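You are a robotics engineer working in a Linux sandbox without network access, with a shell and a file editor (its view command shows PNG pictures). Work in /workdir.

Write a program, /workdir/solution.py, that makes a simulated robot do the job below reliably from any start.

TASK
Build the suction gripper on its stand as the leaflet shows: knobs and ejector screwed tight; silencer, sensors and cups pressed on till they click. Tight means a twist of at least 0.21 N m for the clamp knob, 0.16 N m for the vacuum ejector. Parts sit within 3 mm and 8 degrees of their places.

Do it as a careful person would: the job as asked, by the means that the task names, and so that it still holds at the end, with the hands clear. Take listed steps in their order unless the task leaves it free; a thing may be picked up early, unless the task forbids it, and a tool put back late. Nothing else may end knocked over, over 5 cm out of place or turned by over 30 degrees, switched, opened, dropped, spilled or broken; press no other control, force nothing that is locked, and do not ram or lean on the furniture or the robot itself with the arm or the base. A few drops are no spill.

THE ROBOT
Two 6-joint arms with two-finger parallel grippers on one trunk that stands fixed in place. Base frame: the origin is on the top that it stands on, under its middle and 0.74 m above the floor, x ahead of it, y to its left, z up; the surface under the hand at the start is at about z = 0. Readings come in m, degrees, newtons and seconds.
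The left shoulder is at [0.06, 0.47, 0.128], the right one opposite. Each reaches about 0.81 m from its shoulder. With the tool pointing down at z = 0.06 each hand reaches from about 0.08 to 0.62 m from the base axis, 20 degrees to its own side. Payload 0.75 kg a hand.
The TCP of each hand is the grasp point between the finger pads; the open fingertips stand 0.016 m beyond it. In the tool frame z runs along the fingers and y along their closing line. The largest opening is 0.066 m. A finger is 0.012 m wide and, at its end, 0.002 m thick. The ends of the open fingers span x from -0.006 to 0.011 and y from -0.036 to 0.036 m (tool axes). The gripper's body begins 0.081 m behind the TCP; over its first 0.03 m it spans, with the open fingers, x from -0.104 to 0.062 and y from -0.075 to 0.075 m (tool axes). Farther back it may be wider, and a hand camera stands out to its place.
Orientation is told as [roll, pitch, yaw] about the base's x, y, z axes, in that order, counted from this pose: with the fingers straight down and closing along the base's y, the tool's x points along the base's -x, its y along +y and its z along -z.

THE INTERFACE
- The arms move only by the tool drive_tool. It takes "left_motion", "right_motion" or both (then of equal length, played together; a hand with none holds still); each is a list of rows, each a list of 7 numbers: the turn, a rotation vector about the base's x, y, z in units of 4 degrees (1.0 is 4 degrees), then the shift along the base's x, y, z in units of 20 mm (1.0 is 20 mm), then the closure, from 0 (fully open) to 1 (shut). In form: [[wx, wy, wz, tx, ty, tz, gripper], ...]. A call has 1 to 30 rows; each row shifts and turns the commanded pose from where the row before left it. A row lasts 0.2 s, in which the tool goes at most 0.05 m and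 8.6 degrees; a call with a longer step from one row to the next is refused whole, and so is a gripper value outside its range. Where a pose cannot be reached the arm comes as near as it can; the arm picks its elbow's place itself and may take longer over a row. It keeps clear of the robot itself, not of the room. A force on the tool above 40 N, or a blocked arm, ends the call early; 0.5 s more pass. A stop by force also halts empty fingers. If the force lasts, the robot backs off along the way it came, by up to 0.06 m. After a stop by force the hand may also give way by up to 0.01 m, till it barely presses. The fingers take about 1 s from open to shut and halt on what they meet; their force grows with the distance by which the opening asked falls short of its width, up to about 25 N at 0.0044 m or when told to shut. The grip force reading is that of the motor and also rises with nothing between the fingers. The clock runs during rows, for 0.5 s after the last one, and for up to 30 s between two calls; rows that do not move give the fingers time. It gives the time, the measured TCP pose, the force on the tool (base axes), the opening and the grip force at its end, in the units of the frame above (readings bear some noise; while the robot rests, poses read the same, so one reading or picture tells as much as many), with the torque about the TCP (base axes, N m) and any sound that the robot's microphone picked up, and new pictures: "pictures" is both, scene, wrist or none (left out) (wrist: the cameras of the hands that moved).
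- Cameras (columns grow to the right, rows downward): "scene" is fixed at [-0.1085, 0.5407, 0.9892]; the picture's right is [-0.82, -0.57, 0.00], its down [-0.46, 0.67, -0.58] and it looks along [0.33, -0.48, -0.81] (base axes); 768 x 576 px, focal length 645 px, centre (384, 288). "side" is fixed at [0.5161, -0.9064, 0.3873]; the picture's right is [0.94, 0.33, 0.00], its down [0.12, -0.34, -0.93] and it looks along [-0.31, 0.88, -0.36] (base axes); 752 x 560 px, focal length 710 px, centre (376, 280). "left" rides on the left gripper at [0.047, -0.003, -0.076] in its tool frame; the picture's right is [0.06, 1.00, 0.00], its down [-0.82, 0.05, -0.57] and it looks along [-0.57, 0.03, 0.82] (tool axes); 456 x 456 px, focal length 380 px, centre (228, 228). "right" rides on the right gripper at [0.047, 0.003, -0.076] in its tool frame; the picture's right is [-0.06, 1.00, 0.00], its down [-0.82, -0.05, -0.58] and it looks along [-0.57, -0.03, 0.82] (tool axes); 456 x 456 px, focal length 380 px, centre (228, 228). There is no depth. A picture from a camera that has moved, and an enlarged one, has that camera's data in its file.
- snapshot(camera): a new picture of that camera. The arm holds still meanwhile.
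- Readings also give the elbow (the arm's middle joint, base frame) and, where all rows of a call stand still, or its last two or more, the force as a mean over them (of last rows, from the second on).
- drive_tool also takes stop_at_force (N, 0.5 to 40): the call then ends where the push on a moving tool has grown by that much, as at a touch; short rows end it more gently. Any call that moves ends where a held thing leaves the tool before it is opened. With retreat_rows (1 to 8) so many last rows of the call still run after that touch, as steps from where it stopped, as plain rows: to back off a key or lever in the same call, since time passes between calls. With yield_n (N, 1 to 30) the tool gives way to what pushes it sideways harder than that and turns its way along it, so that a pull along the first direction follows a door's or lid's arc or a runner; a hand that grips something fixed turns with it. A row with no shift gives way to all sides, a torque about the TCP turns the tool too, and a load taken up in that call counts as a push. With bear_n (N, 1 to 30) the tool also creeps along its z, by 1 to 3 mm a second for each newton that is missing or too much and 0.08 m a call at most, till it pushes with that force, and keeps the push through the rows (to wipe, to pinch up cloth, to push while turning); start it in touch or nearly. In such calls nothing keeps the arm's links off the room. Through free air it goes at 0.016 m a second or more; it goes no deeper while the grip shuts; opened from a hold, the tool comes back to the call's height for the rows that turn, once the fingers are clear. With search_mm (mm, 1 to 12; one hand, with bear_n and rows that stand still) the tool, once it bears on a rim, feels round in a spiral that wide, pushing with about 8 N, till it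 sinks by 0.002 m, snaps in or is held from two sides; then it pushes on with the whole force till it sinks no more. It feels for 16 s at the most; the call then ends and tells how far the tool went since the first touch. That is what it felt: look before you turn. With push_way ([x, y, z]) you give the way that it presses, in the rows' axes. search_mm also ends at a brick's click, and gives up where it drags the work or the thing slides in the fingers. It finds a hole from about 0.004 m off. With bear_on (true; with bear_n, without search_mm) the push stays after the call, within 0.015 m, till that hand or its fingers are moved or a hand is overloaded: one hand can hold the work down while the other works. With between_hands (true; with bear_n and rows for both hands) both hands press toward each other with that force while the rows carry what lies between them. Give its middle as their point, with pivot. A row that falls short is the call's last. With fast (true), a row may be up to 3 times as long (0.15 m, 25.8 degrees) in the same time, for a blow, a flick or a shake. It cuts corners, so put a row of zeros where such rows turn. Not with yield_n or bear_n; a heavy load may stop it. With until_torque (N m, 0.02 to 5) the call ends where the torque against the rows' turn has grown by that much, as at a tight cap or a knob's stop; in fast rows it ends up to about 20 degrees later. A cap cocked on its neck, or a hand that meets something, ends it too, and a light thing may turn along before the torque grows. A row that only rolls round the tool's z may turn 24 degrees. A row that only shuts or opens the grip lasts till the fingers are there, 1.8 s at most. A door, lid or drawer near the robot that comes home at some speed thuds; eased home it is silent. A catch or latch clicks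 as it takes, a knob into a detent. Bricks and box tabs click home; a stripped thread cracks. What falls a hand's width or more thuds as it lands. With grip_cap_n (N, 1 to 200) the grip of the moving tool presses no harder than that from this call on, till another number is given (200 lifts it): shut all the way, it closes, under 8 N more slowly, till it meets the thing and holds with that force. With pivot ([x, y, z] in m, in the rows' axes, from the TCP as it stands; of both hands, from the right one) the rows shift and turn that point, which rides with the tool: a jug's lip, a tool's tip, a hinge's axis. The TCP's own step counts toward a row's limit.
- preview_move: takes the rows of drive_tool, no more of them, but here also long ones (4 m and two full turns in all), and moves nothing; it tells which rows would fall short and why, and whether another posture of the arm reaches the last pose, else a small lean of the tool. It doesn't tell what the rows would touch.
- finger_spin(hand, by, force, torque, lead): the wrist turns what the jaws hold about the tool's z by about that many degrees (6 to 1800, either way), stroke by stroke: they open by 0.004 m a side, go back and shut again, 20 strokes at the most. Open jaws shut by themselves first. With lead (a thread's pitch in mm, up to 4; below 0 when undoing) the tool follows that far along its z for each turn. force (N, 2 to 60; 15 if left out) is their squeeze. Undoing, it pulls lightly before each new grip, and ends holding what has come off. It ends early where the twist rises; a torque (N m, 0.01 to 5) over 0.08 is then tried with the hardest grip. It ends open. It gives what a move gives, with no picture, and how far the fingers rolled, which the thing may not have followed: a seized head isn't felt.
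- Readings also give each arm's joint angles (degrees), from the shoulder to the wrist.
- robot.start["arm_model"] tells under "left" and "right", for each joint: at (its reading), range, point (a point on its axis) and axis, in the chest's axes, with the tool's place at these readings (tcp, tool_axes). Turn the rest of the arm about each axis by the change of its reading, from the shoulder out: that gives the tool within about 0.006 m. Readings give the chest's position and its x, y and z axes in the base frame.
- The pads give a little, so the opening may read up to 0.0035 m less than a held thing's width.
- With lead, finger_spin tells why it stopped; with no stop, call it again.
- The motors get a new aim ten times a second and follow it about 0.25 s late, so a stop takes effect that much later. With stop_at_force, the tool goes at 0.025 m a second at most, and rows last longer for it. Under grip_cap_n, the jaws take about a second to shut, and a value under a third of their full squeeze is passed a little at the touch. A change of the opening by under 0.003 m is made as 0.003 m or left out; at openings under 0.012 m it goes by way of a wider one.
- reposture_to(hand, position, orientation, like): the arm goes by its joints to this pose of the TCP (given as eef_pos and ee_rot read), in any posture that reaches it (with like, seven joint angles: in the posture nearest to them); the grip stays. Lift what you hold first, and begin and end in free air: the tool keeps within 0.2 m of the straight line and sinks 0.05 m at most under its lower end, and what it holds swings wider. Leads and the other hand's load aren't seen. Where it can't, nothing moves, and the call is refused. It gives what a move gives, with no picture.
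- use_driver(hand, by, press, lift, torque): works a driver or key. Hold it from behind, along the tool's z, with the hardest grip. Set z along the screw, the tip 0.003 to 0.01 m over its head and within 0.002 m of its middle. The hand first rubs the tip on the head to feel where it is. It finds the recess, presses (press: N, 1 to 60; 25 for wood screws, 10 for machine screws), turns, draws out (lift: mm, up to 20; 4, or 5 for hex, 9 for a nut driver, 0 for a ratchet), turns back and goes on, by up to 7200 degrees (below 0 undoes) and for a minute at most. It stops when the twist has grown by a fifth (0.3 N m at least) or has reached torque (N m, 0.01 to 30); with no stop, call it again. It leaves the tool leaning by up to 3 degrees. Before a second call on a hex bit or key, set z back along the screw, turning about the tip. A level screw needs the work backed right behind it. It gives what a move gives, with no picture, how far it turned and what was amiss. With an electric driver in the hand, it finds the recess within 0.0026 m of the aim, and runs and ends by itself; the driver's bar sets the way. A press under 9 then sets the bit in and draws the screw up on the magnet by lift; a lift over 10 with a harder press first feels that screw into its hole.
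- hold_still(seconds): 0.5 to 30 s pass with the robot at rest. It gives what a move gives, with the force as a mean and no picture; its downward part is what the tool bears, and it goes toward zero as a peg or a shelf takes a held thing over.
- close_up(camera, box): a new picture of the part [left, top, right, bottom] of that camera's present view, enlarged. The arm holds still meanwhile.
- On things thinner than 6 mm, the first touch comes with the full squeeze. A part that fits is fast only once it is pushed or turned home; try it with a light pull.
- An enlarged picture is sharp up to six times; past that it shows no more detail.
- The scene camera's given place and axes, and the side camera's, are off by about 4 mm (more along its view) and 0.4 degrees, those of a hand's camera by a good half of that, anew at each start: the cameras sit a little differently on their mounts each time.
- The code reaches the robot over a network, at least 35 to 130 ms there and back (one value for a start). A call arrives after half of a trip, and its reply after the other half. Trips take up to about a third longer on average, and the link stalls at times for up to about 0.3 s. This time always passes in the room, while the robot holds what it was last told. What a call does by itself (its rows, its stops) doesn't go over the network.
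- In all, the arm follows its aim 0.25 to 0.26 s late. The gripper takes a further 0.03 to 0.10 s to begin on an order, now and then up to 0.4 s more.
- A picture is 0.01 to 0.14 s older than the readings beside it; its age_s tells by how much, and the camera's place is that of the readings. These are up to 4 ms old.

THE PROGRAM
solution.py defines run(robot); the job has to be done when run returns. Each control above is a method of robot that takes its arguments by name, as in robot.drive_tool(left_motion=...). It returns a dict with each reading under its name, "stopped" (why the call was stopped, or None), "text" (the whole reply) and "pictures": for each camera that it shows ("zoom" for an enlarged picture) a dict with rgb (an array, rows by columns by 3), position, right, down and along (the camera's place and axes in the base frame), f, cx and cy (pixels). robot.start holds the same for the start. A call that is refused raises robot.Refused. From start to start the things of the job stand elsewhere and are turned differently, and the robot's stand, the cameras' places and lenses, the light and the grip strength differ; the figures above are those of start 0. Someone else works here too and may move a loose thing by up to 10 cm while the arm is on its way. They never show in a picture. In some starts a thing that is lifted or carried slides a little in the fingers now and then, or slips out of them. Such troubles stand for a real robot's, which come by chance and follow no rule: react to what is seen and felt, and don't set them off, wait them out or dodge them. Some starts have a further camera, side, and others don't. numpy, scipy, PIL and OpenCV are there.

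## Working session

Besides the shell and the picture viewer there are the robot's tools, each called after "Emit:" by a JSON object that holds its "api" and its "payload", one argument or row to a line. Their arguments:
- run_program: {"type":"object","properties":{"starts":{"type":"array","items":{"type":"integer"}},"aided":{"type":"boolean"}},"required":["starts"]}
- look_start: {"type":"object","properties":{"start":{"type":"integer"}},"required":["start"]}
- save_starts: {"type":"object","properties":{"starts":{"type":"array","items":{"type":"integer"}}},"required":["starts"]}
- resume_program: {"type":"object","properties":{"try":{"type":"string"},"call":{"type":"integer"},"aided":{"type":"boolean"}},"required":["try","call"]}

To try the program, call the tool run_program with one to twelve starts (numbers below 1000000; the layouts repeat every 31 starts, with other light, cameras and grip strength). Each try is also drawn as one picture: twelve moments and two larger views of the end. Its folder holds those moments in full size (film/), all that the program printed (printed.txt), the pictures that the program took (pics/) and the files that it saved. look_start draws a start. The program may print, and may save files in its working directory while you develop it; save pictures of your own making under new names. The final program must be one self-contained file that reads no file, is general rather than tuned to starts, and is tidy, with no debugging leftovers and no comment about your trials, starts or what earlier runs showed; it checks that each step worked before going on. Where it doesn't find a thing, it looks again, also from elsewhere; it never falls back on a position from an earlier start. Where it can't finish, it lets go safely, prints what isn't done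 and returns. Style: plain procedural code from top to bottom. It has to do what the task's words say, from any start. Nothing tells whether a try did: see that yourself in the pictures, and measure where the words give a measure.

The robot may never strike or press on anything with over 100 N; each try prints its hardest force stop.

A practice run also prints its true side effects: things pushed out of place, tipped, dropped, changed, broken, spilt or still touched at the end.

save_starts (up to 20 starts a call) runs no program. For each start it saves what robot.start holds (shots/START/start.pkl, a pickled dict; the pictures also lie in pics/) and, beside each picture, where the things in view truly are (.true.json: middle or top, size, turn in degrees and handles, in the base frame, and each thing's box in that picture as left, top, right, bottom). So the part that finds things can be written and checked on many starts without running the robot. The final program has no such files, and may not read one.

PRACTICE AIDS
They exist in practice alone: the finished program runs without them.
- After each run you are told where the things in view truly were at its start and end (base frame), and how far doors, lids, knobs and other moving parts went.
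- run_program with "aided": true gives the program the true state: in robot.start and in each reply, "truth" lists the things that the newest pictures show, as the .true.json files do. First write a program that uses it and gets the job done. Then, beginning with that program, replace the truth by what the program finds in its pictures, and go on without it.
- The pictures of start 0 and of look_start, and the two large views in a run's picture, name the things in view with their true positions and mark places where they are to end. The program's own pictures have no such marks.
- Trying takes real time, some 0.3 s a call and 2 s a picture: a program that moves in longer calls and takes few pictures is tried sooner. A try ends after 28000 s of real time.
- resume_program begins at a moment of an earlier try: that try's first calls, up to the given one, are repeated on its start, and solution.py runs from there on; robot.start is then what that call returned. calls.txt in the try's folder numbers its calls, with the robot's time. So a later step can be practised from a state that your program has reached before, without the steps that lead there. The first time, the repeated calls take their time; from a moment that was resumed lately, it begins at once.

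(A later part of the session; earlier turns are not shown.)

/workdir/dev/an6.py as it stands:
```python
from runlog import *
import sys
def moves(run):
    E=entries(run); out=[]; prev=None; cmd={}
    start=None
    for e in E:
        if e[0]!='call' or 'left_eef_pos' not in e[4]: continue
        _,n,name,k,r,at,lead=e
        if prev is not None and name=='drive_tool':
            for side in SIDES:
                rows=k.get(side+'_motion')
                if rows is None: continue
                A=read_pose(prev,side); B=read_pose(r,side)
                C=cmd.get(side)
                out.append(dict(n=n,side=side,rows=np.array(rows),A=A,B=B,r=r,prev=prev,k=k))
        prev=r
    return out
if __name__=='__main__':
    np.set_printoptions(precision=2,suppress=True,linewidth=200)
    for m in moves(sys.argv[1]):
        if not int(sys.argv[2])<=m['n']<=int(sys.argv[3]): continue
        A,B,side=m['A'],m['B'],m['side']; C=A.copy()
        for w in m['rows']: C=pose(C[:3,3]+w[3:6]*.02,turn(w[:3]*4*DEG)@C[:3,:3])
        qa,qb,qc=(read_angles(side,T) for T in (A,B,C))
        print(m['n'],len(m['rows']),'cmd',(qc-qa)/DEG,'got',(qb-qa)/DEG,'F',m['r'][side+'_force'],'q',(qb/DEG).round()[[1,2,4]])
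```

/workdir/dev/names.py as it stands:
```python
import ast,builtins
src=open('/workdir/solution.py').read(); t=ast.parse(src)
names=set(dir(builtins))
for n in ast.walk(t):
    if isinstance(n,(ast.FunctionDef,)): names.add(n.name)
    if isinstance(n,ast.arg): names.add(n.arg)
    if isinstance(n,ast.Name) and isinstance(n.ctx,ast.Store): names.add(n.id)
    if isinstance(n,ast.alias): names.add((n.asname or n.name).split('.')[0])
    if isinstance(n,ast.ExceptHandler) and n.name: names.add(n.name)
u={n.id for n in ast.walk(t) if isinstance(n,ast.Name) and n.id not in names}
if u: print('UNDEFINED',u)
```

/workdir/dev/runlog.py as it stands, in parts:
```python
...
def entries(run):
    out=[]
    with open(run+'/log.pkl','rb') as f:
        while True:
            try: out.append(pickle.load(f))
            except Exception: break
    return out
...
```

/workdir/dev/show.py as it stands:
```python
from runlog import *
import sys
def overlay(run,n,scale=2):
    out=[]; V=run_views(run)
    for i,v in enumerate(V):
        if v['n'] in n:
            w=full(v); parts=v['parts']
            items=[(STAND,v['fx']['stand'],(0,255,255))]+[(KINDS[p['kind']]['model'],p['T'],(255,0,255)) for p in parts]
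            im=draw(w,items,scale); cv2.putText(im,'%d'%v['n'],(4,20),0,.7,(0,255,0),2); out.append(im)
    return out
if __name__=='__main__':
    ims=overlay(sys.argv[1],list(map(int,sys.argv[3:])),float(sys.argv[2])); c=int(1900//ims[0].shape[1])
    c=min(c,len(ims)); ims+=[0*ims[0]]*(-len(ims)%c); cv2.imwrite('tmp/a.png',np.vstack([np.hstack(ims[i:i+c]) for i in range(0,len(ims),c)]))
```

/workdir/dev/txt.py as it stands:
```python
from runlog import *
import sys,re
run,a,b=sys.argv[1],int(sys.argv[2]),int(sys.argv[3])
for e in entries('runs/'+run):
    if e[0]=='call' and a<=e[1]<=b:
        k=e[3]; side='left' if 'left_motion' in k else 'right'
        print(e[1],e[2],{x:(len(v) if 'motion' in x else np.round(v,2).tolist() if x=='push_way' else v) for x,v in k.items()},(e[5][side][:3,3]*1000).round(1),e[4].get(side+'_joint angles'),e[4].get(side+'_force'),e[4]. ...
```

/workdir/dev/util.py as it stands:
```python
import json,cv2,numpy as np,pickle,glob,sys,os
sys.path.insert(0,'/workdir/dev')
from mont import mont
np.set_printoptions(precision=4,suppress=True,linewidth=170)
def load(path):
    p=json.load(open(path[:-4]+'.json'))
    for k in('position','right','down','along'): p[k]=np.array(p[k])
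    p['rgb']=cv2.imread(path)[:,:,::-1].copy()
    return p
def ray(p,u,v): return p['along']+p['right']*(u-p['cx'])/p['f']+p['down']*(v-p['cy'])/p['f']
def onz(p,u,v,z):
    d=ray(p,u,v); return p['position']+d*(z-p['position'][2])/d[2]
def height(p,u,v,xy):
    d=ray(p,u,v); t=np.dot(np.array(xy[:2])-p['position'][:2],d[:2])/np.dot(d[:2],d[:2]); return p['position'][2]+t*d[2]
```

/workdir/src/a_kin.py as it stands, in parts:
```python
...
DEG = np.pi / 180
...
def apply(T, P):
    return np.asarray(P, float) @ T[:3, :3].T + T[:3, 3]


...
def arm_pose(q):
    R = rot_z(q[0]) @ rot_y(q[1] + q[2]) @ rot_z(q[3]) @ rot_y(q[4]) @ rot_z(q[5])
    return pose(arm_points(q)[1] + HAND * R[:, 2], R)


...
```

```bash
cd /workdir; python3 dev/show.py runs/012_start4 1.0 56 58 67 69 71 83 85 97; python3 dev/txt.py 012_start4 56 70 | cut -c1-200
```

```text
56 close_up {'camera': 'right', 'box': [152, 17, 289, 154]} [252.6   1.8 102.4] None None None 3.33 times; it has an f, cx and cy of its own
57 drive_tool {'right_motion': 4, 'pictures': 'wrist'} [253.6   0.   63. ] [67.1, 33.0, 0.0, 73.9, -0.1, 73.2, -21.4] [0.2, 0.9, 2.2] 0.0488 
58 drive_tool {'right_motion': 2} [253.1  -0.5  56.4] [67.2, 33.6, 0.0, 74.1, -0.1, 73.0, -21.4] [-1.2, -2.7, 0.0] 0.0488 
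59 drive_tool {'right_motion': 3} [252.5   0.7  43.6] [67.3, 34.9, 0.0, 74.5, -0.3, 71.6, -20.6] [1.1, -0.5, 2.1] 0.0488 
60 drive_tool {'right_motion': 2} [252.8   1.6  38. ] [67.3, 35.3, 0.0, 74.9, -0.3, 70.6, -20.9] [0.0, 0.4, 1.8] 0.0488 
61 drive_tool {'right_motion': 1} [251.5   0.1  33.6] [67.3, 35.3, 0.0, 75.8, -0.1, 69.8, -21.0] [1.8, 4.3, -0.2] 0.0488 
62 drive_tool {'right_motion': 2} [251.5  -1.3  34.5] [67.3, 35.3, 0.0, 75.6, -0.1, 70.4, -21.1] [0.0, -0.6, -2.4] 0.0488 
63 drive_tool {'right_motion': 2} [252.3  -0.   35.7] [67.2, 35.2, 0.0, 75.4, -0.1, 70.3, -21.2] [1.2, 0.8, -2.1] 0.0488 
64 drive_tool {'right_motion': 1} [253.    1.3  37. ] [67.2, 35.2, 0.0, 75.2, -0.1, 70.3, -21.2] [-0.1, 1.3, -3.0] 0.0488 
65 drive_tool {'right_motion': 1} [253.1   2.6  39.2] [67.2, 34.9, 0.0, 75.2, -0.1, 69.9, -21.2] [2.9, 6.1, -0.5] 0.0218 
66 drive_tool {'right_motion': 1} [253.5   1.9  39.4] [67.2, 34.9, 0.0, 75.2, -0.2, 70.2, -21.2] [-0.5, -1.9, 0.2] 0.0488 
67 drive_tool {'right_motion': 7, 'pictures': 'wrist'} [253.4   0.4 101.6] [67.2, 31.3, 0.0, 69.2, -0.1, 79.9, -21.3] [0.8, 1.3, -2.2] 0.0488 
68 drive_tool {'right_motion': 7, 'pictures': 'wrist'} [382.4 -70.7  81.6] [48.6, 21.8, 0.0, 91.0, 6.2, 49.3, -16.3] [4.5, 6.2, -0.4] 0.0657 
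69 close_up {'camera': 'right', 'box': [158, 26, 302, 170]} [382.4 -70.7  81.6] None None None 3.17 times; it has an f, cx and cy of its own
70 drive_tool {'right_motion': 5, 'pictures': 'wrist'} [387.5 -56.   43.1] [49.6, 27.0, 0.0, 90.5, 5.1, 43.7, -11.9] [-3.7, -4.8, 1.1] 0.0307 
```

View /workdir/tmp/a.png

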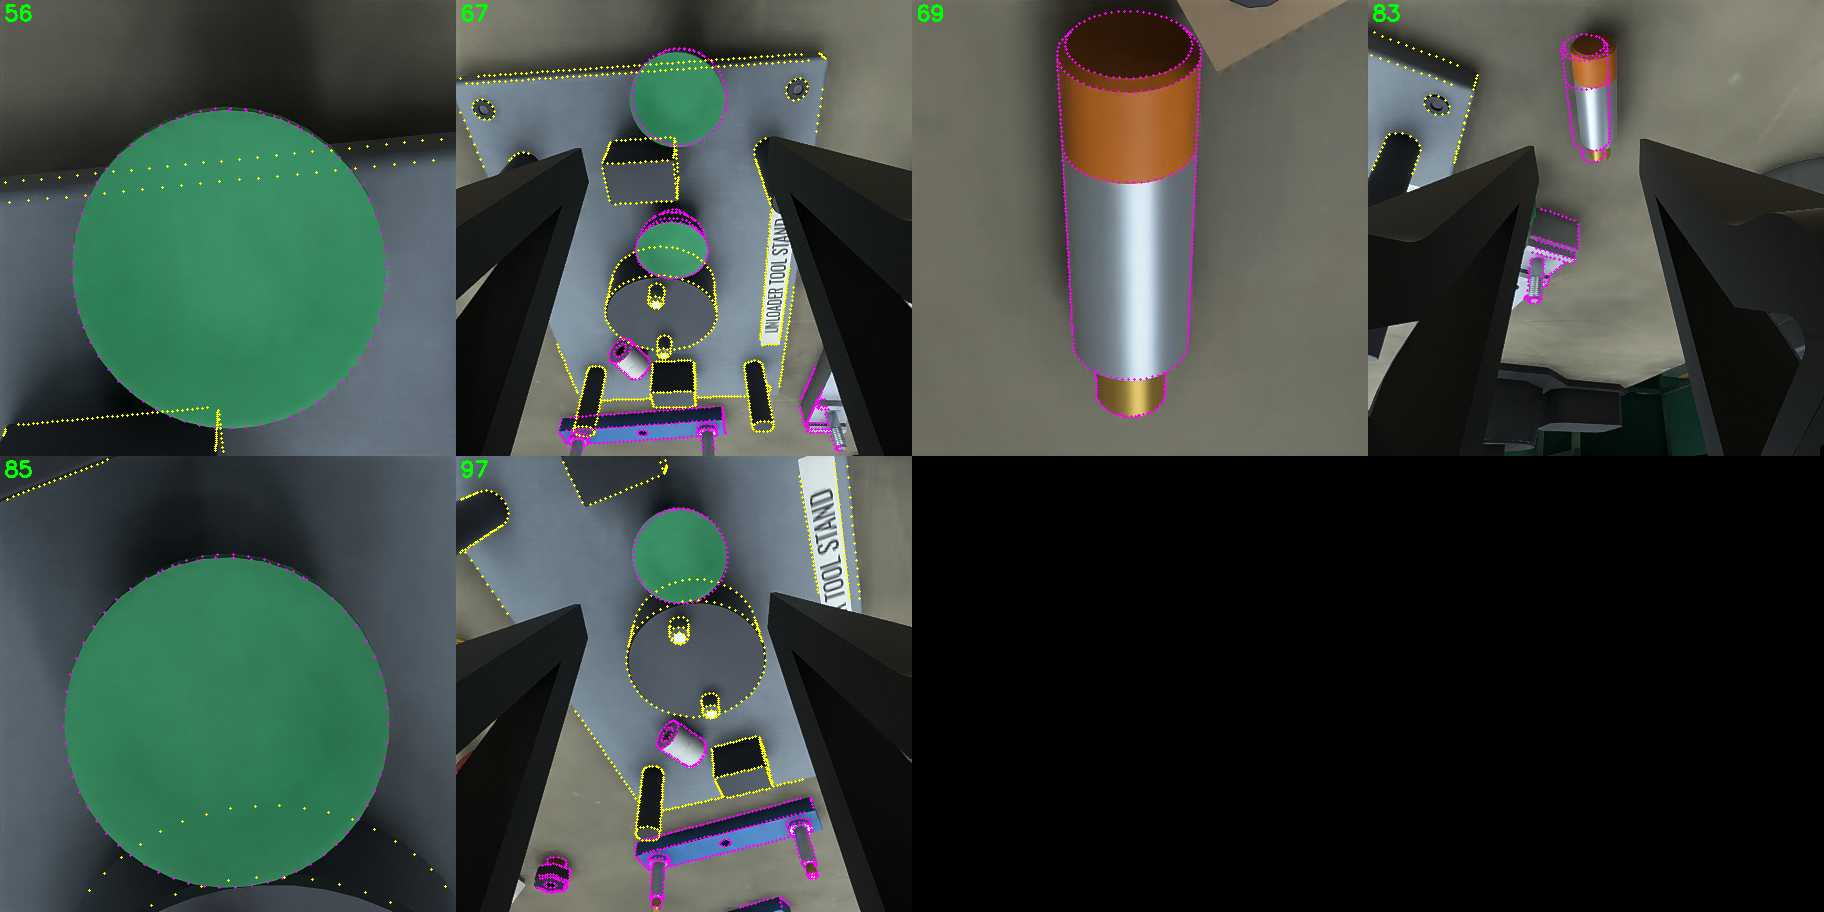

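```bash
cd /workdir; cat > dev/t7.py <<'E'
from runlog import *
import sys
R=[]
for run in sys.argv[1:]:
    E=entries('runs/'+run); prev=None; lastq={}
    for i,e in enumerate(E):
        if e[0]=='call':
            before=prev; prev=e
        if e[0]=='follow' and before is not None:
            _,n,side,path,q,held=e
            goal=arm_pose(path[-1]); got=arm_pose(q); P=[0.004,0,0.016]
            move=np.linalg.norm(apply(prev[5][side],P)-apply(before[5][side],P))
            want=np.linalg.norm(apply(prev[5][side],P)+apply(goal,P)-apply(got,P)-apply(before[5][side],P))
            R.append((want,*(apply(got,P)-apply(goal,P)),*((q-path[-1])/DEG),held,len(path)))
R=np.array(R); R[:,:4]*=1000
for a,b in ((0,1),(1,2),(2,4),(4,8),(8,20),(20,50),(50,999)):
    m=(R[:,0]>=a)&(R[:,0]<b); print(a,b,m.sum(),'rms xyz',np.sqrt((R[m,1:4]**2).mean(0)).round(2),'mean z',R[m,3].mean().round(2),'joint rms',np.sqrt((R[m,4:10]**2).mean(0)).round(2),'median |e|',np.median(np.linalg.norm(R[m,1:4],axis=1)).round(2))
E
python3 dev/t7.py 012_start4 012_start2 012_start1; python3 dev/an6.py runs/012_start4 57 64
```

```text
0 1 45 rms xyz [0.6  0.74 1.2 ] mean z -0.8 joint rms [0.08 0.13 0.2  0.16 0.19 0.2 ] median |e| 1.17
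1 2 156 rms xyz [0.71 0.91 1.46] mean z -0.67 joint rms [0.08 0.17 0.21 0.16 0.22 0.21] median |e| 1.53
2 4 184 rms xyz [0.75 0.92 1.7 ] mean z 0.03 joint rms [0.09 0.27 0.27 0.13 0.24 0.2 ] median |e| 1.58
4 8 236 rms xyz [0.75 0.95 1.89] mean z 0.32 joint rms [0.11 0.32 0.25 0.13 0.23 0.24] median |e| 1.24
8 20 136 rms xyz [0.79 0.87 2.3 ] mean z 0.45 joint rms [0.11 0.32 0.36 0.15 0.31 0.26] median |e| 1.4
20 50 209 rms xyz [0.95 1.53 3.59] mean z 0.07 joint rms [0.12 0.42 0.39 0.16 0.31 0.27] median |e| 2.69
50 999 283 rms xyz [1.64 1.65 2.58] mean z -0.68 joint rms [0.39 0.48 0.79 0.24 0.52 0.43] median |e| 2.7
57 4 cmd [-0.06  2.57  6.28 -0.04 -8.73 -1.4 ] got [-0.26  0.31  7.2   0.09 -9.28 -1.88] F [0.2, 0.9, 2.2] q [33. 74. 73.]
58 2 cmd [ 0.15  0.68  0.13 -0.09 -0.39  0.42] got [ 0.02  0.63  0.19  0.   -0.29 -0.07] F [-1.2, -2.7, 0.0] q [34. 74. 73.]
59 3 cmd [ 0.11  1.06  1.01 -0.07 -2.09  0.32] got [ 0.22  1.16  0.52 -0.3  -1.48  0.91] F [1.1, -0.5, 2.1] q [35. 75. 71.]
60 2 cmd [-0.13  0.24  0.68  0.18 -1.13 -0.67] got [-0.01  0.5   0.25  0.03 -0.84 -0.32] F [0.0, 0.4, 1.8] q [35. 75. 71.]
61 1 cmd [-0.12 -0.65  0.47  0.11 -0.31 -0.18] got [-0.01  0.01  0.88  0.2  -0.82 -0.08] F [1.8, 4.3, -0.2] q [35. 76. 70.]
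62 2 cmd [-0.06 -0.72 -0.49 -0.04  0.52 -0.07] got [-0.03 -0.05 -0.1  -0.06  0.55 -0.11] F [0.0, -0.6, -2.4] q [35. 76. 70.]
63 2 cmd [-0.04 -0.22 -0.36  0.01 -0.15  0.01] got [-0.08 -0.05 -0.16  0.15 -0.16 -0.14] F [1.2, 0.8, -2.1] q [35. 76. 70.]
64 1 cmd [ 0.03 -0.16 -0.11 -0.13  0.04  0.18] got [-0.01  0.04 -0.34 -0.02  0.08 -0.  ] F [-0.1, 1.3, -3.0] q [35. 75. 70.]
```

```bash
cd /workdir; python3 dev/show.py runs/012_start4 1.0 188 189 247 248 387 388 433 434
```

```text
(no output)
```

View /workdir/tmp/a.png

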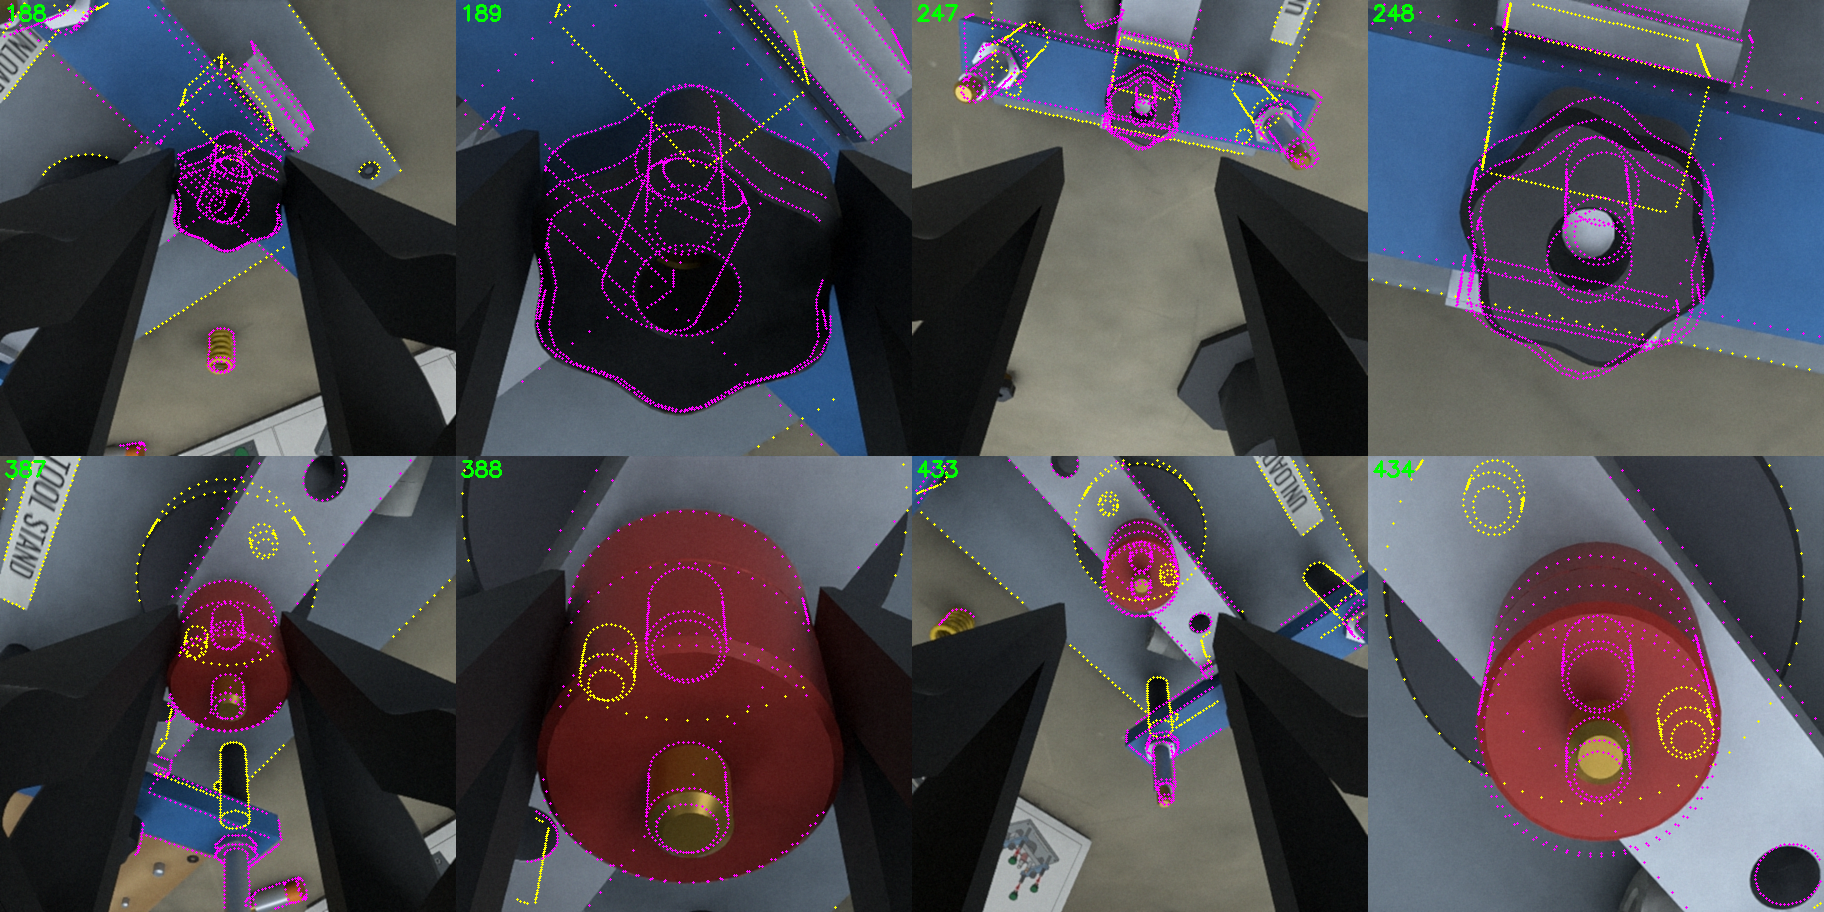

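```bash
cd /workdir && wc -l src/*.py dev/*.py && cat dev/build.sh dev/full.py dev/hook.py
```

```text
   123 src/a_kin.py
   106 src/b_shape.py
   161 src/c_fit.py
    51 src/d_models.py
    86 src/e_parts.py
    84 src/f_room.py
   226 src/g_move.py
   237 src/h_look.py
   228 src/i_find.py
    87 src/j_survey.py
   234 src/k_plan.py
   139 src/l_pick.py
   139 src/m_seat.py
    81 src/n_main.py
    18 dev/an2.py
     9 dev/an3.py
    24 dev/an4.py
    28 dev/an5.py
    25 dev/an6.py
    13 dev/an7.py
    31 dev/an8.py
    10 dev/cal1.py
    17 dev/cal2.py
    23 dev/cal3.py
    40 dev/cal4.py
    17 dev/cal5.py
    22 dev/cal6.py
    16 dev/col.py
     8 dev/cp.py
    26 dev/det1.py
    15 dev/det2.py
    33 dev/det3.py
    28 dev/dims.py
    13 dev/drops.py
    38 dev/exp2.py
    35 dev/exp3.py
     7 dev/exp4.py
    25 dev/exp5.py
    15 dev/exp6.py
    28 dev/exp7.py
    13 dev/exp8.py
    41 dev/exp_base.py
    27 dev/fake.py
    27 dev/fingerfit.py
    34 dev/fingerfit2.py
    39 dev/fixtures.py
    10 dev/full.py
    31 dev/hook.py
    47 dev/kinfit.py
    16 dev/lib.py
    15 dev/mont.py
    11 dev/names.py
    45 dev/parts1.py
    27 dev/parts2.py
    11 dev/parts3.py
    16 dev/parts4.py
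    38 dev/plan1.py
    43 dev/runlog.py
    13 dev/show.py
    34 dev/standfit.py
    22 dev/standfit2.py
    22 dev/stats.py
     6 dev/t1.py
    28 dev/t2.py
    18 dev/t3.py
    11 dev/t4.py
    17 dev/t5.py
    11 dev/t6.py
    17 dev/t7.py
    12 dev/table.py
     7 dev/txt.py
    14 dev/util.py
  3269 total
#!/bin/bash
cd /workdir; cat src/[a-y]_*.py dev/hook.py "$@" > solution.py; python3 -m py_compile solution.py && date
python3 dev/names.py
def run(robot):
  try:
    begin(robot)
    first_look()
    for p in S['parts']: note(p['kind'],middle(p)*1000,tilt_of(p['T'])/DEG,p['merit'])
    for step in range(len(STEPS)):
        checkpoint(); note('=== STEP',step,STEPS[step][0],'cpu',time.process_time())
        build(step)
    for side in SIDES: park(side)
  except Exception: note(_tb.format_exc()); checkpoint()

# ---- development hooks (not part of the final program)
import pickle as _pk, os as _os, traceback as _tb
_LOG=open('log.pkl','wb'); _TXT=open('notes.txt','w'); _N=[0]; _call=call
def note(*a):
    print('%4d %6.1f'%(_N[0],S['reply']['clock']),*[np.round(x,2).tolist() if isinstance(x,np.ndarray) else round(float(x),3) if isinstance(x,(float,np.floating)) else x for x in a],file=_TXT,flush=True)
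def _state(): return dict({k:v for k,v in S.items() if k not in('robot','reply','views')},last={k:v for k,v in S['reply'].items() if k!='pictures'})
def call(name,**k):
    r=_call(name,**k); _N[0]+=1
    if 'truth' in r and r['truth']: S['truth']=r['truth']
    _pk.dump(('call',_N[0],name,k,{a:b for a,b in r.items() if a!='pictures'},{s:S['at'][s] for s in SIDES},{s:S['lead'][s].copy() for s in SIDES}),_LOG); _LOG.flush()
    if r.get('stopped'): note('STOPPED',name,r['stopped'])
    for key in r:
        if 'sound' in key or 'heard' in key: note('SOUND',name,key,r[key])
    return r
_hv=hand_view
def hand_view(side,picture,masked=True):
    v=_hv(side,picture,masked); v['n']=_N[0]
    _pk.dump(('view',_N[0],{k:v[k] for k in('T','f','c','side','q','tool','arms')},opening(side),np.array(picture['position']),[{a:b for a,b in p.items()} for p in S['parts']],{k:S[k] for k in('stand','tray','leaflet')}),_LOG); _LOG.flush()
    return v
_follow=follow
def follow(side,path,rest=0,**o):
    r=_follow(side,path,rest,**o)
    _pk.dump(('follow',_N[0],side,np.array(path),S['q'][side]+S['offsets'][side],bool(S['held'][side])),_LOG)
    return r
def checkpoint(): _pk.dump((_state(),_N[0]),open('cp_%d.pkl'%_N[0],'wb')); note('checkpoint')
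def restore(robot,path):
    st,n=_pk.load(open(path,'rb')); S.update(st); S['robot']=robot; S['reply']=robot.start if 'left_eef_pos' in robot.start else st['last']; _N[0]=n; S.setdefault('aim',dict(S['q']))
def told(r):
    import re
    return ' | '.join(l for l in r['text'].split('\n') if not re.match(r'(left_|right_|chest|clock|truth)',l))[:600]
```

```bash
cd /workdir && cat src/a_kin.py src/b_shape.py src/c_fit.py
```

```text
import time
import numpy as np
import cv2
from scipy.spatial.transform import Rotation

DEG = np.pi / 180
MM = 0.001
EX, EY, EZ = np.eye(3)
SIDES = ("left", "right")
PAIR = (1, -1)

S = {}    # all that the program knows about the robot and the room


# ---------------------------------------------------------------- poses (4 x 4 matrices, metres)

def unit(v):
    return v / max(np.linalg.norm(v), 1e-12)


def turn(rotvec):
    return cv2.Rodrigues(np.asarray(rotvec, float))[0]


def rotvec(R):
    return Rotation.from_matrix(R[:3, :3]).as_rotvec()


def rot_y(a):
    c, s = np.cos(a), np.sin(a)
    return np.array([[c, 0, s], [0, 1, 0], [-s, 0, c]])


def rot_z(a):
    c, s = np.cos(a), np.sin(a)
    return np.array([[c, -s, 0], [s, c, 0], [0, 0, 1]])


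def pose(p=(0, 0, 0), R=None):
    T = np.eye(4)
    T[:3, 3] = p
    if R is not None:
        T[:3, :3] = R
    return T


def inv(T):
    return pose(-T[:3, :3].T @ T[:3, 3], T[:3, :3].T)


def apply(T, P):
    return np.asarray(P, float) @ T[:3, :3].T + T[:3, 3]


def shifted(T, d):
    return pose(T[:3, 3] + d, T[:3, :3])


def wrap(a):
    return (a + np.pi) % (2 * np.pi) - np.pi


def angle(a, b):
    return float(np.arccos(np.clip(unit(a) @ unit(b), -1, 1)))


def between(A, B, s):
    return pose(A[:3, 3] + s * (B[:3, 3] - A[:3, 3]), turn(s * rotvec(B[:3, :3] @ A[:3, :3].T)) @ A[:3, :3])


DOWN = np.diag([-1.0, 1.0, -1.0])

# ---------------------------------------------------------------- arm kinematics

SHOULDER = {"left": np.array([0.06, 0.47, 0.128]), "right": np.array([0.06, -0.47, 0.128])}
UPPER, FORE, HAND, CRANK = 0.30594, 0.3, 0.1998, np.arctan(0.2)
Q_LOW = np.array([-175, -104, 2, -175, -105, -175]) * DEG
Q_HIGH = np.array([175, 70, 178, 175, 126, 175]) * DEG


def arm_points(q):
    """Elbow and wrist centre, from the shoulder."""
    out = np.array([np.cos(q[0]), np.sin(q[0]), 0])
    elbow = UPPER * (np.sin(q[1] + CRANK) * out + np.cos(q[1] + CRANK) * EZ)
    return elbow, elbow + FORE * (np.sin(q[1] + q[2]) * out + np.cos(q[1] + q[2]) * EZ)


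def arm_pose(q):
    R = rot_z(q[0]) @ rot_y(q[1] + q[2]) @ rot_z(q[3]) @ rot_y(q[4]) @ rot_z(q[5])
    return pose(arm_points(q)[1] + HAND * R[:, 2], R)


def arm_angles(T):
    """Joint angles for a tool pose given from the shoulder (elbow up, wrist bent down), or None beyond reach."""
    w = T[:3, 3] - HAND * T[:3, 2]
    r, d = np.hypot(w[0], w[1]), np.linalg.norm(w)
    if not 0.05 < d < UPPER + FORE - 1e-4:
        return None
    upper = np.arctan2(r, w[2]) - np.arccos((UPPER ** 2 + d * d - FORE ** 2) / (2 * UPPER * d))
    fore = np.arctan2(r - UPPER * np.sin(upper), w[2] - UPPER * np.cos(upper))
    waist = np.arctan2(w[1], w[0])
    W = (rot_z(waist) @ rot_y(fore)).T @ T[:3, :3]
    return np.array([waist, upper - CRANK, fore - upper + CRANK, np.arctan2(W[1, 2], W[0, 2]),
                     np.arccos(np.clip(W[2, 2], -1, 1)), np.arctan2(W[2, 1], -W[2, 0])])


def forward(side, q):
    """The true tool pose at true joint angles."""
    return S["base"][side] @ arm_pose(q)


def inverse(side, T):
    return arm_angles(inv(S["base"][side]) @ T)


def read_pose(reply, side):
    R = Rotation.from_euler("xyz", reply[side + "_ee_rot"], degrees=True).as_matrix()
    return pose(reply[side + "_eef_pos"], R @ DOWN)


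def read_angles(side, T):
    """The motors' angles behind a tool pose as the robot tells it."""
    return arm_angles(shifted(T, -SHOULDER[side]))

# ---------------------------------------------------------------- shapes (given in mm)

def lathe(colour, profile, x=0, y=0):
    """A turned body: (z, radius) corners from the bottom up."""
    out = [("ring", x, y, z, r) for z, r in profile if r > 0]
    return out + [("cone", x, y, a[0], b[0], a[1], b[1], colour)
                  for a, b in zip(profile, profile[1:]) if b[0] > a[0]]


def rod(colour, z0, z1, r, x=0, y=0):
    return lathe(colour, [(z0, r), (z1, r)], x, y)


def loop(corners):
    return [("line", *a, *b) for a, b in zip(corners, corners[1:] + corners[:1])]


def star(z, r, swell, corners, x=0, phase=0.0):
    """A closed line round an axis, with six lobes if it swells."""
    return loop([(x + (r + swell * np.cos(6 * a)) * np.cos(a), (r + swell * np.cos(6 * a)) * np.sin(a), z)
                 for a in phase + np.arange(corners) * 2 * np.pi / corners])


def oblong(z, hx, hy, x=0, y=0):
    return loop([(x - hx, y - hy, z), (x + hx, y - hy, z), (x + hx, y + hy, z), (x - hx, y + hy, z)])


def block(colour, z0, z1, hx, hy, x=0, y=0):
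    posts = [("line", x + a, y + b, z0, x + a, y + b, z1) for a in (-hx, hx) for b in (-hy, hy)]
    return [("box", x, y, z0, z1, hx, hy, colour)] + oblong(z0, hx, hy, x, y) + oblong(z1, hx, hy, x, y) + posts


def shape(items):
    model = {}
    for kind, n in (("cone", 6), ("box", 6), ("ring", 4), ("line", 6)):
        model[kind] = np.array([i[1:n + 1] for i in items if i[0] == kind], float).reshape(-1, n) * MM
    model["colour"] = [i[7] for kind in ("cone", "box") for i in items if i[0] == kind]
    circle = np.c_[np.cos(np.arange(16) * np.pi / 8), np.sin(np.arange(16) * np.pi / 8)]
    square = np.sign(circle + 1e-3)
    model["hulls"] = np.array([np.vstack([np.c_[(x, y) + circle * r, np.full(16, z)] for z, r in ((z0, r0), (z1, r1))])
                               for x, y, z0, z1, r0, r1 in model["cone"]]
                              + [np.vstack([np.c_[(x, y) + square * (hx, hy), np.full(16, z)] for z in (z0, z1)])
                                 for x, y, z0, z1, hx, hy in model["box"]]).reshape(-1, 32, 3)
    corners = np.vstack([model["hulls"].reshape(-1, 3), model["line"].reshape(-1, 3)])
    model["middle"] = (corners.min(0) + corners.max(0)) / 2
    model["radius"] = np.linalg.norm(corners - model["middle"], axis=1).max()
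    return model


def spread(lengths, step, least):
    """Sample evenly along several edges: each sample's edge and its fraction along it."""
    n = np.clip(np.ceil(lengths / step - 0.013), least, 60).astype(int)
    edge = np.repeat(np.arange(len(n)), n)
    return edge, (np.arange(n.sum()) - np.repeat(np.cumsum(n) - n, n) + 0.5) / n[edge]


def outline(model, eye, step):
    """Points and tangents on all edges and contours of a shape, as seen from the eye."""
    x, y, z0, z1, r0, r1 = model["cone"].T
    dx, dy = eye[0] - x, eye[1] - y
    graze = (r0 + (r1 - r0) * (eye[2] - z0) / (z1 - z0)) / np.maximum(np.hypot(dx, dy), 1e-9)
    lines = [model["line"]]
    for sign in (1, -1):
        a = np.arctan2(dy, dx) + sign * np.arccos(np.clip(graze, -1, 1))
        c, s = np.cos(a), np.sin(a)
        lines.append(np.c_[x + r0 * c, y + r0 * s, z0, x + r1 * c, y + r1 * s, z1][abs(graze) < 0.98])
    lines = np.vstack(lines)
    span = lines[:, 3:] - lines[:, :3]
    e, s = spread(np.linalg.norm(span, axis=1), step, 1)
    ring, a = spread(2 * np.pi * model["ring"][:, 3], step, 8)
    ring, a = model["ring"][ring], 2 * np.pi * a
    P = np.vstack([lines[e, :3] + (0.04 + 0.92 * s)[:, None] * span[e],
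                   ring[:, :3] + ring[:, 3:] * np.c_[np.cos(a), np.sin(a), 0 * a]])
    T = np.vstack([span[e], np.c_[-np.sin(a), np.cos(a), 0 * a]])
    return P, T / np.linalg.norm(T, axis=1, keepdims=True)


def slab(origin, way, low, high):
    with np.errstate(divide="ignore", invalid="ignore"):
        a, b = (low - origin) / way, (high - origin) / way
    return np.minimum(a, b), np.maximum(a, b)


def hidden(model, eye, P, grow=-0.1 * MM):
    """Which points the shape hides from the eye."""
    D = (P - eye).astype(np.float32)
    dx, dy, dz = D[:, :1], D[:, 1:2], D[:, 2:] + np.float32(1e-9)
    out = np.zeros(len(P), bool)
    if len(model["cone"]):
        x, y, z0, z1, r0, r1 = (model["cone"] - [eye[0], eye[1], eye[2], eye[2], -grow, -grow]).T.astype(np.float32)
        t0, t1 = slab(0, dz, z0 - grow / 2, z1 + grow / 2)
        t0, t1 = np.maximum(t0, 0), np.minimum(t1, 1)
        k = (r1 - r0) / (z1 - z0)
        r, dr = r0 - k * z0, k * dz
        a = dx * dx + dy * dy - dr * dr
        nearest = np.clip((dx * x + dy * y + r * dr) / np.where(abs(a) < 1e-12, 1e-12, a), t0, t1)
        inside = [(t * dx - x) ** 2 + (t * dy - y) ** 2 < (r + t * dr) ** 2 for t in (t0, t1, nearest)]
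        out |= ((t0 < t1) & (inside[0] | inside[1] | inside[2])).any(1)
    if len(model["box"]):
        x, y, z0, z1, hx, hy = (model["box"] + [0, 0, -grow, grow, grow, grow]).T
        spans = slab(eye[0], dx, x - hx, x + hx), slab(eye[1], dy, y - hy, y + hy), slab(eye[2], dz, z0, z1)
        t0 = np.maximum(np.maximum(spans[0][0], spans[1][0]), np.maximum(spans[2][0], 0))
        out |= (t0 < np.minimum(np.minimum(spans[0][1], spans[1][1]), np.minimum(spans[2][1], 1))).any(1)
    return out


# ---------------------------------------------------------------- fitting shapes to pictures

def project(view, P):
    """Pixels (as array indices) and depths of points."""
    Q = (np.atleast_2d(P) - view["T"][:3, 3]) @ view["T"][:3, :3]
    depth = np.maximum(Q[:, 2], 1e-3)
    return Q[:, :2] / depth[:, None] * view["f"] + view["c"], depth


def sight(view, px):
    """The line of sight through pixels, scaled to unit depth."""
    px = (np.atleast_2d(px) - view["c"]) / view["f"]
    return np.c_[px, np.ones(len(px))] @ view["T"][:3, :3].T


def on_level(view, px, z):
    way = sight(view, px)
    return view["T"][:3, 3] + way * ((z - view["T"][2, 3]) / np.minimum(way[:, 2], -1e-3))[:, None]


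def in_sight(view, px, margin=3):
    h, w = view["free"].shape
    ok = (px[:, 0] > margin) & (px[:, 0] < w - 1 - margin) & (px[:, 1] > margin) & (px[:, 1] < h - 1 - margin)
    ok[ok] = view["free"][px[ok, 1].round().astype(int), px[ok, 0].round().astype(int)] > 0
    return ok


def seen_edges(view, model, T, others=(), gap=5):
    """Visible edge samples of a shape at pose T, about gap pixels apart, in the shape's frame."""
    eye = apply(inv(T), view["T"][:3, 3])
    P, along = outline(model, eye, gap * np.linalg.norm(eye) / view["f"])
    keep = in_sight(view, project(view, apply(T, P))[0])
    P, along = P[keep], along[keep]
    keep = ~hidden(model, eye, P)
    for other, place in others:
        back = inv(place)
        keep[keep] = ~hidden(other, apply(back, view["T"][:3, 3]), apply(back @ T, P[keep]), 0.7 * MM)
    return P[keep], along[keep]


def edge_normals(view, T, P, along):
    px = project(view, apply(T, P))[0]
    way = project(view, apply(T, P + 1e-4 * along))[0] - px
    way /= np.maximum(np.linalg.norm(way, axis=1, keepdims=True), 1e-9)
    return px, np.c_[-way[:, 1], way[:, 0]]


def find_edges(view, px, normal, reach):
    """For each sample the likeliest picture edge along its normal: offset and strength (0 to 1)."""
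    half = int(np.ceil(2.2 * reach)) + 2
    s = np.arange(-half, half + 1, dtype=np.float32)
    profile = 0
    for aside in (-1.3, 0, 1.3):
        x = px[:, :1] + aside * normal[:, 1:] + s * normal[:, :1]
        y = px[:, 1:] - aside * normal[:, :1] + s * normal[:, 1:]
        profile = profile + cv2.remap(view["tone"], x.astype(np.float32), y.astype(np.float32), cv2.INTER_LINEAR,
                                      borderMode=cv2.BORDER_REPLICATE)
    slope = np.sqrt((((profile[:, 2:] - profile[:, :-2]) / 6) ** 2).sum(2))
    mid = slope[:, 1:-1]
    strength = np.clip((mid - view["grain"]) / (mid + 6), 0, 1) * ((mid >= slope[:, :-2]) & (mid > slope[:, 2:]))
    best = np.argmax(strength ** 2 * np.exp(-0.5 * (s[2:-2] / reach) ** 2), axis=1)
    row = np.arange(len(px))
    a, b, c = slope[row, best], slope[row, best + 1], slope[row, best + 2]
    return s[2:-2][best] + np.clip(0.5 * (a - c) / np.minimum(a - 2 * b + c, -1e-6), -0.5, 0.5), strength[row, best]


def belief(centre, shift, spin, axes=np.eye(3)):
    """How far a pose may be off: mm along and degrees about the given axes, turning about centre."""
    rows = np.zeros((6, 6))
    rows[:3, :3] = axes.T / (np.ones(3) * shift * MM)[:, None]
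    rows[3:, 3:] = axes.T / (np.ones(3) * spin * DEG)[:, None]
    return np.asarray(centre, float), rows.T @ rows


def nudged(T, centre, x):
    R = turn(x[3:])
    return pose(centre + x[:3] + R @ (T[:3, 3] - centre), R @ T[:3, :3])


def fit(views, model, start, prior, others=(), reaches=(5, 3, 2, 1.2, 1.2), mean=None):
    """Pull a shape's edges onto the pictures' edges. Gives the pose, how well it agrees (0 to 1),
    the number of samples and the information matrix."""
    centre, info = prior
    mean = start if mean is None else mean
    R = start[:3, :3] @ mean[:3, :3].T
    x = np.r_[start[:3, 3] - centre - R @ (mean[:3, 3] - centre), rotvec(R)]
    T, agree, count, H = start, 0, 0, info
    for reach in reaches:
        found = []
        for view in views:
            P, along = seen_edges(view, model, T, others)
            if len(P) > 3:
                px, normal = edge_normals(view, T, P, along)
                offset, strength = find_edges(view, px, normal, reach)
                found.append((view, P, px + offset[:, None] * normal, normal, strength))
        if not found:
            return T, 0, 0, info
        for _ in range(3):
            H, g, good = info.copy(), -info @ x, []
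            for view, P, target, normal, strength in found:
                W = apply(T, P)
                px, depth = project(view, W)
                miss = ((target - px) * normal).sum(1)
                slope = np.c_[normal * view["f"], -((px - view["c"]) * normal).sum(1)] / depth[:, None]
                slope = slope @ view["T"][:3, :3].T
                J = np.c_[slope, np.cross(W - centre - x[:3], slope)]
                weight = strength / (1 + (miss / (0.6 * reach)) ** 2) ** 2 / (0.5 + 0.5 * reach) ** 2
                H += J.T @ (J * weight[:, None])
                g += J.T @ (weight * miss)
                good.append(np.minimum(2 * strength, 1) * np.exp(-0.5 * (miss / 1.0) ** 2))
            x = x + np.linalg.solve(H, g)
            T = nudged(mean, centre, x)
        good = np.concatenate(good)
        agree, count = good.mean(), len(good)
    return T, agree, count, H


def edge_maps(view):
    """Blurred edge strength in eight directions, at half size."""
    if "maps" not in view:
        small = cv2.pyrDown(view["tone"])
        gx, gy = cv2.Sobel(small, -1, 1, 0, scale=0.125), cv2.Sobel(small, -1, 0, 1, scale=0.125)
        xx, xy, yy = (gx * gx).sum(2), (gx * gy).sum(2), (gy * gy).sum(2)
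        size, angle = np.sqrt(xx + yy), 0.5 * np.arctan2(2 * xy, xx - yy)
        size = np.clip((size - view["grain"]) / (size + 8), 0, 1) * (view["free"][::2, ::2] > 0)
        view["maps"] = np.array([cv2.GaussianBlur(size * (np.cos(angle - k * np.pi / 8) ** 8 - 0.2), (0, 0), 0.8)
                                 for k in range(8)], np.float32)
    return view["maps"]


def slide(view, model, T, radius, others=(), keep=1):
    """Shift a shape across the picture to where its edges match best: a list of (score, pose)."""
    P, along = seen_edges(view, model, T, others, gap=8)
    if len(P) < 8:
        return []
    pick = np.linspace(0, len(P) - 1, min(len(P), 260)).astype(int)
    px, normal = edge_normals(view, T, P[pick], along[pick])
    r = int(radius / 2) + 1
    maps = np.pad(edge_maps(view), ((0, 0), (r, r), (r, r)))
    score = np.zeros((2 * r + 1, 2 * r + 1), np.float32)
    way = np.round(np.arctan2(normal[:, 1], normal[:, 0]) * 8 / np.pi).astype(int) % 8
    for (u, v), k in zip(np.round(px / 2).astype(int), way):
        score += maps[k, v:v + 2 * r + 1, u:u + 2 * r + 1]
    middle = apply(T, P.mean(0))
    at, depth = project(view, middle)
    out = []
    for _ in range(keep):
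        v, u = np.unravel_index(score.argmax(), score.shape)
        step = (sight(view, at + [2 * (u - r), 2 * (v - r)]) - sight(view, at))[0] * depth[0]
        out.append((score[v, u] / len(px), shifted(T, step)))
        cv2.circle(score, (int(u), int(v)), 4, -1e3, -1)
    return out


def tone_of(rgb):
    """Brightness and two colour differences, and the grain of their gradients."""
    tone = cv2.transform(rgb.astype(np.float32), np.array([[0.3, 0.5, 0.2], [0.8, -0.8, 0], [0.4, 0.4, -0.8]]))
    tone = cv2.GaussianBlur(tone, (0, 0), 0.6)
    return tone, 0.6 * float(np.median(np.linalg.norm(tone[::3, 2::3] - tone[::3, :-2:3], axis=2))) + 0.3
```

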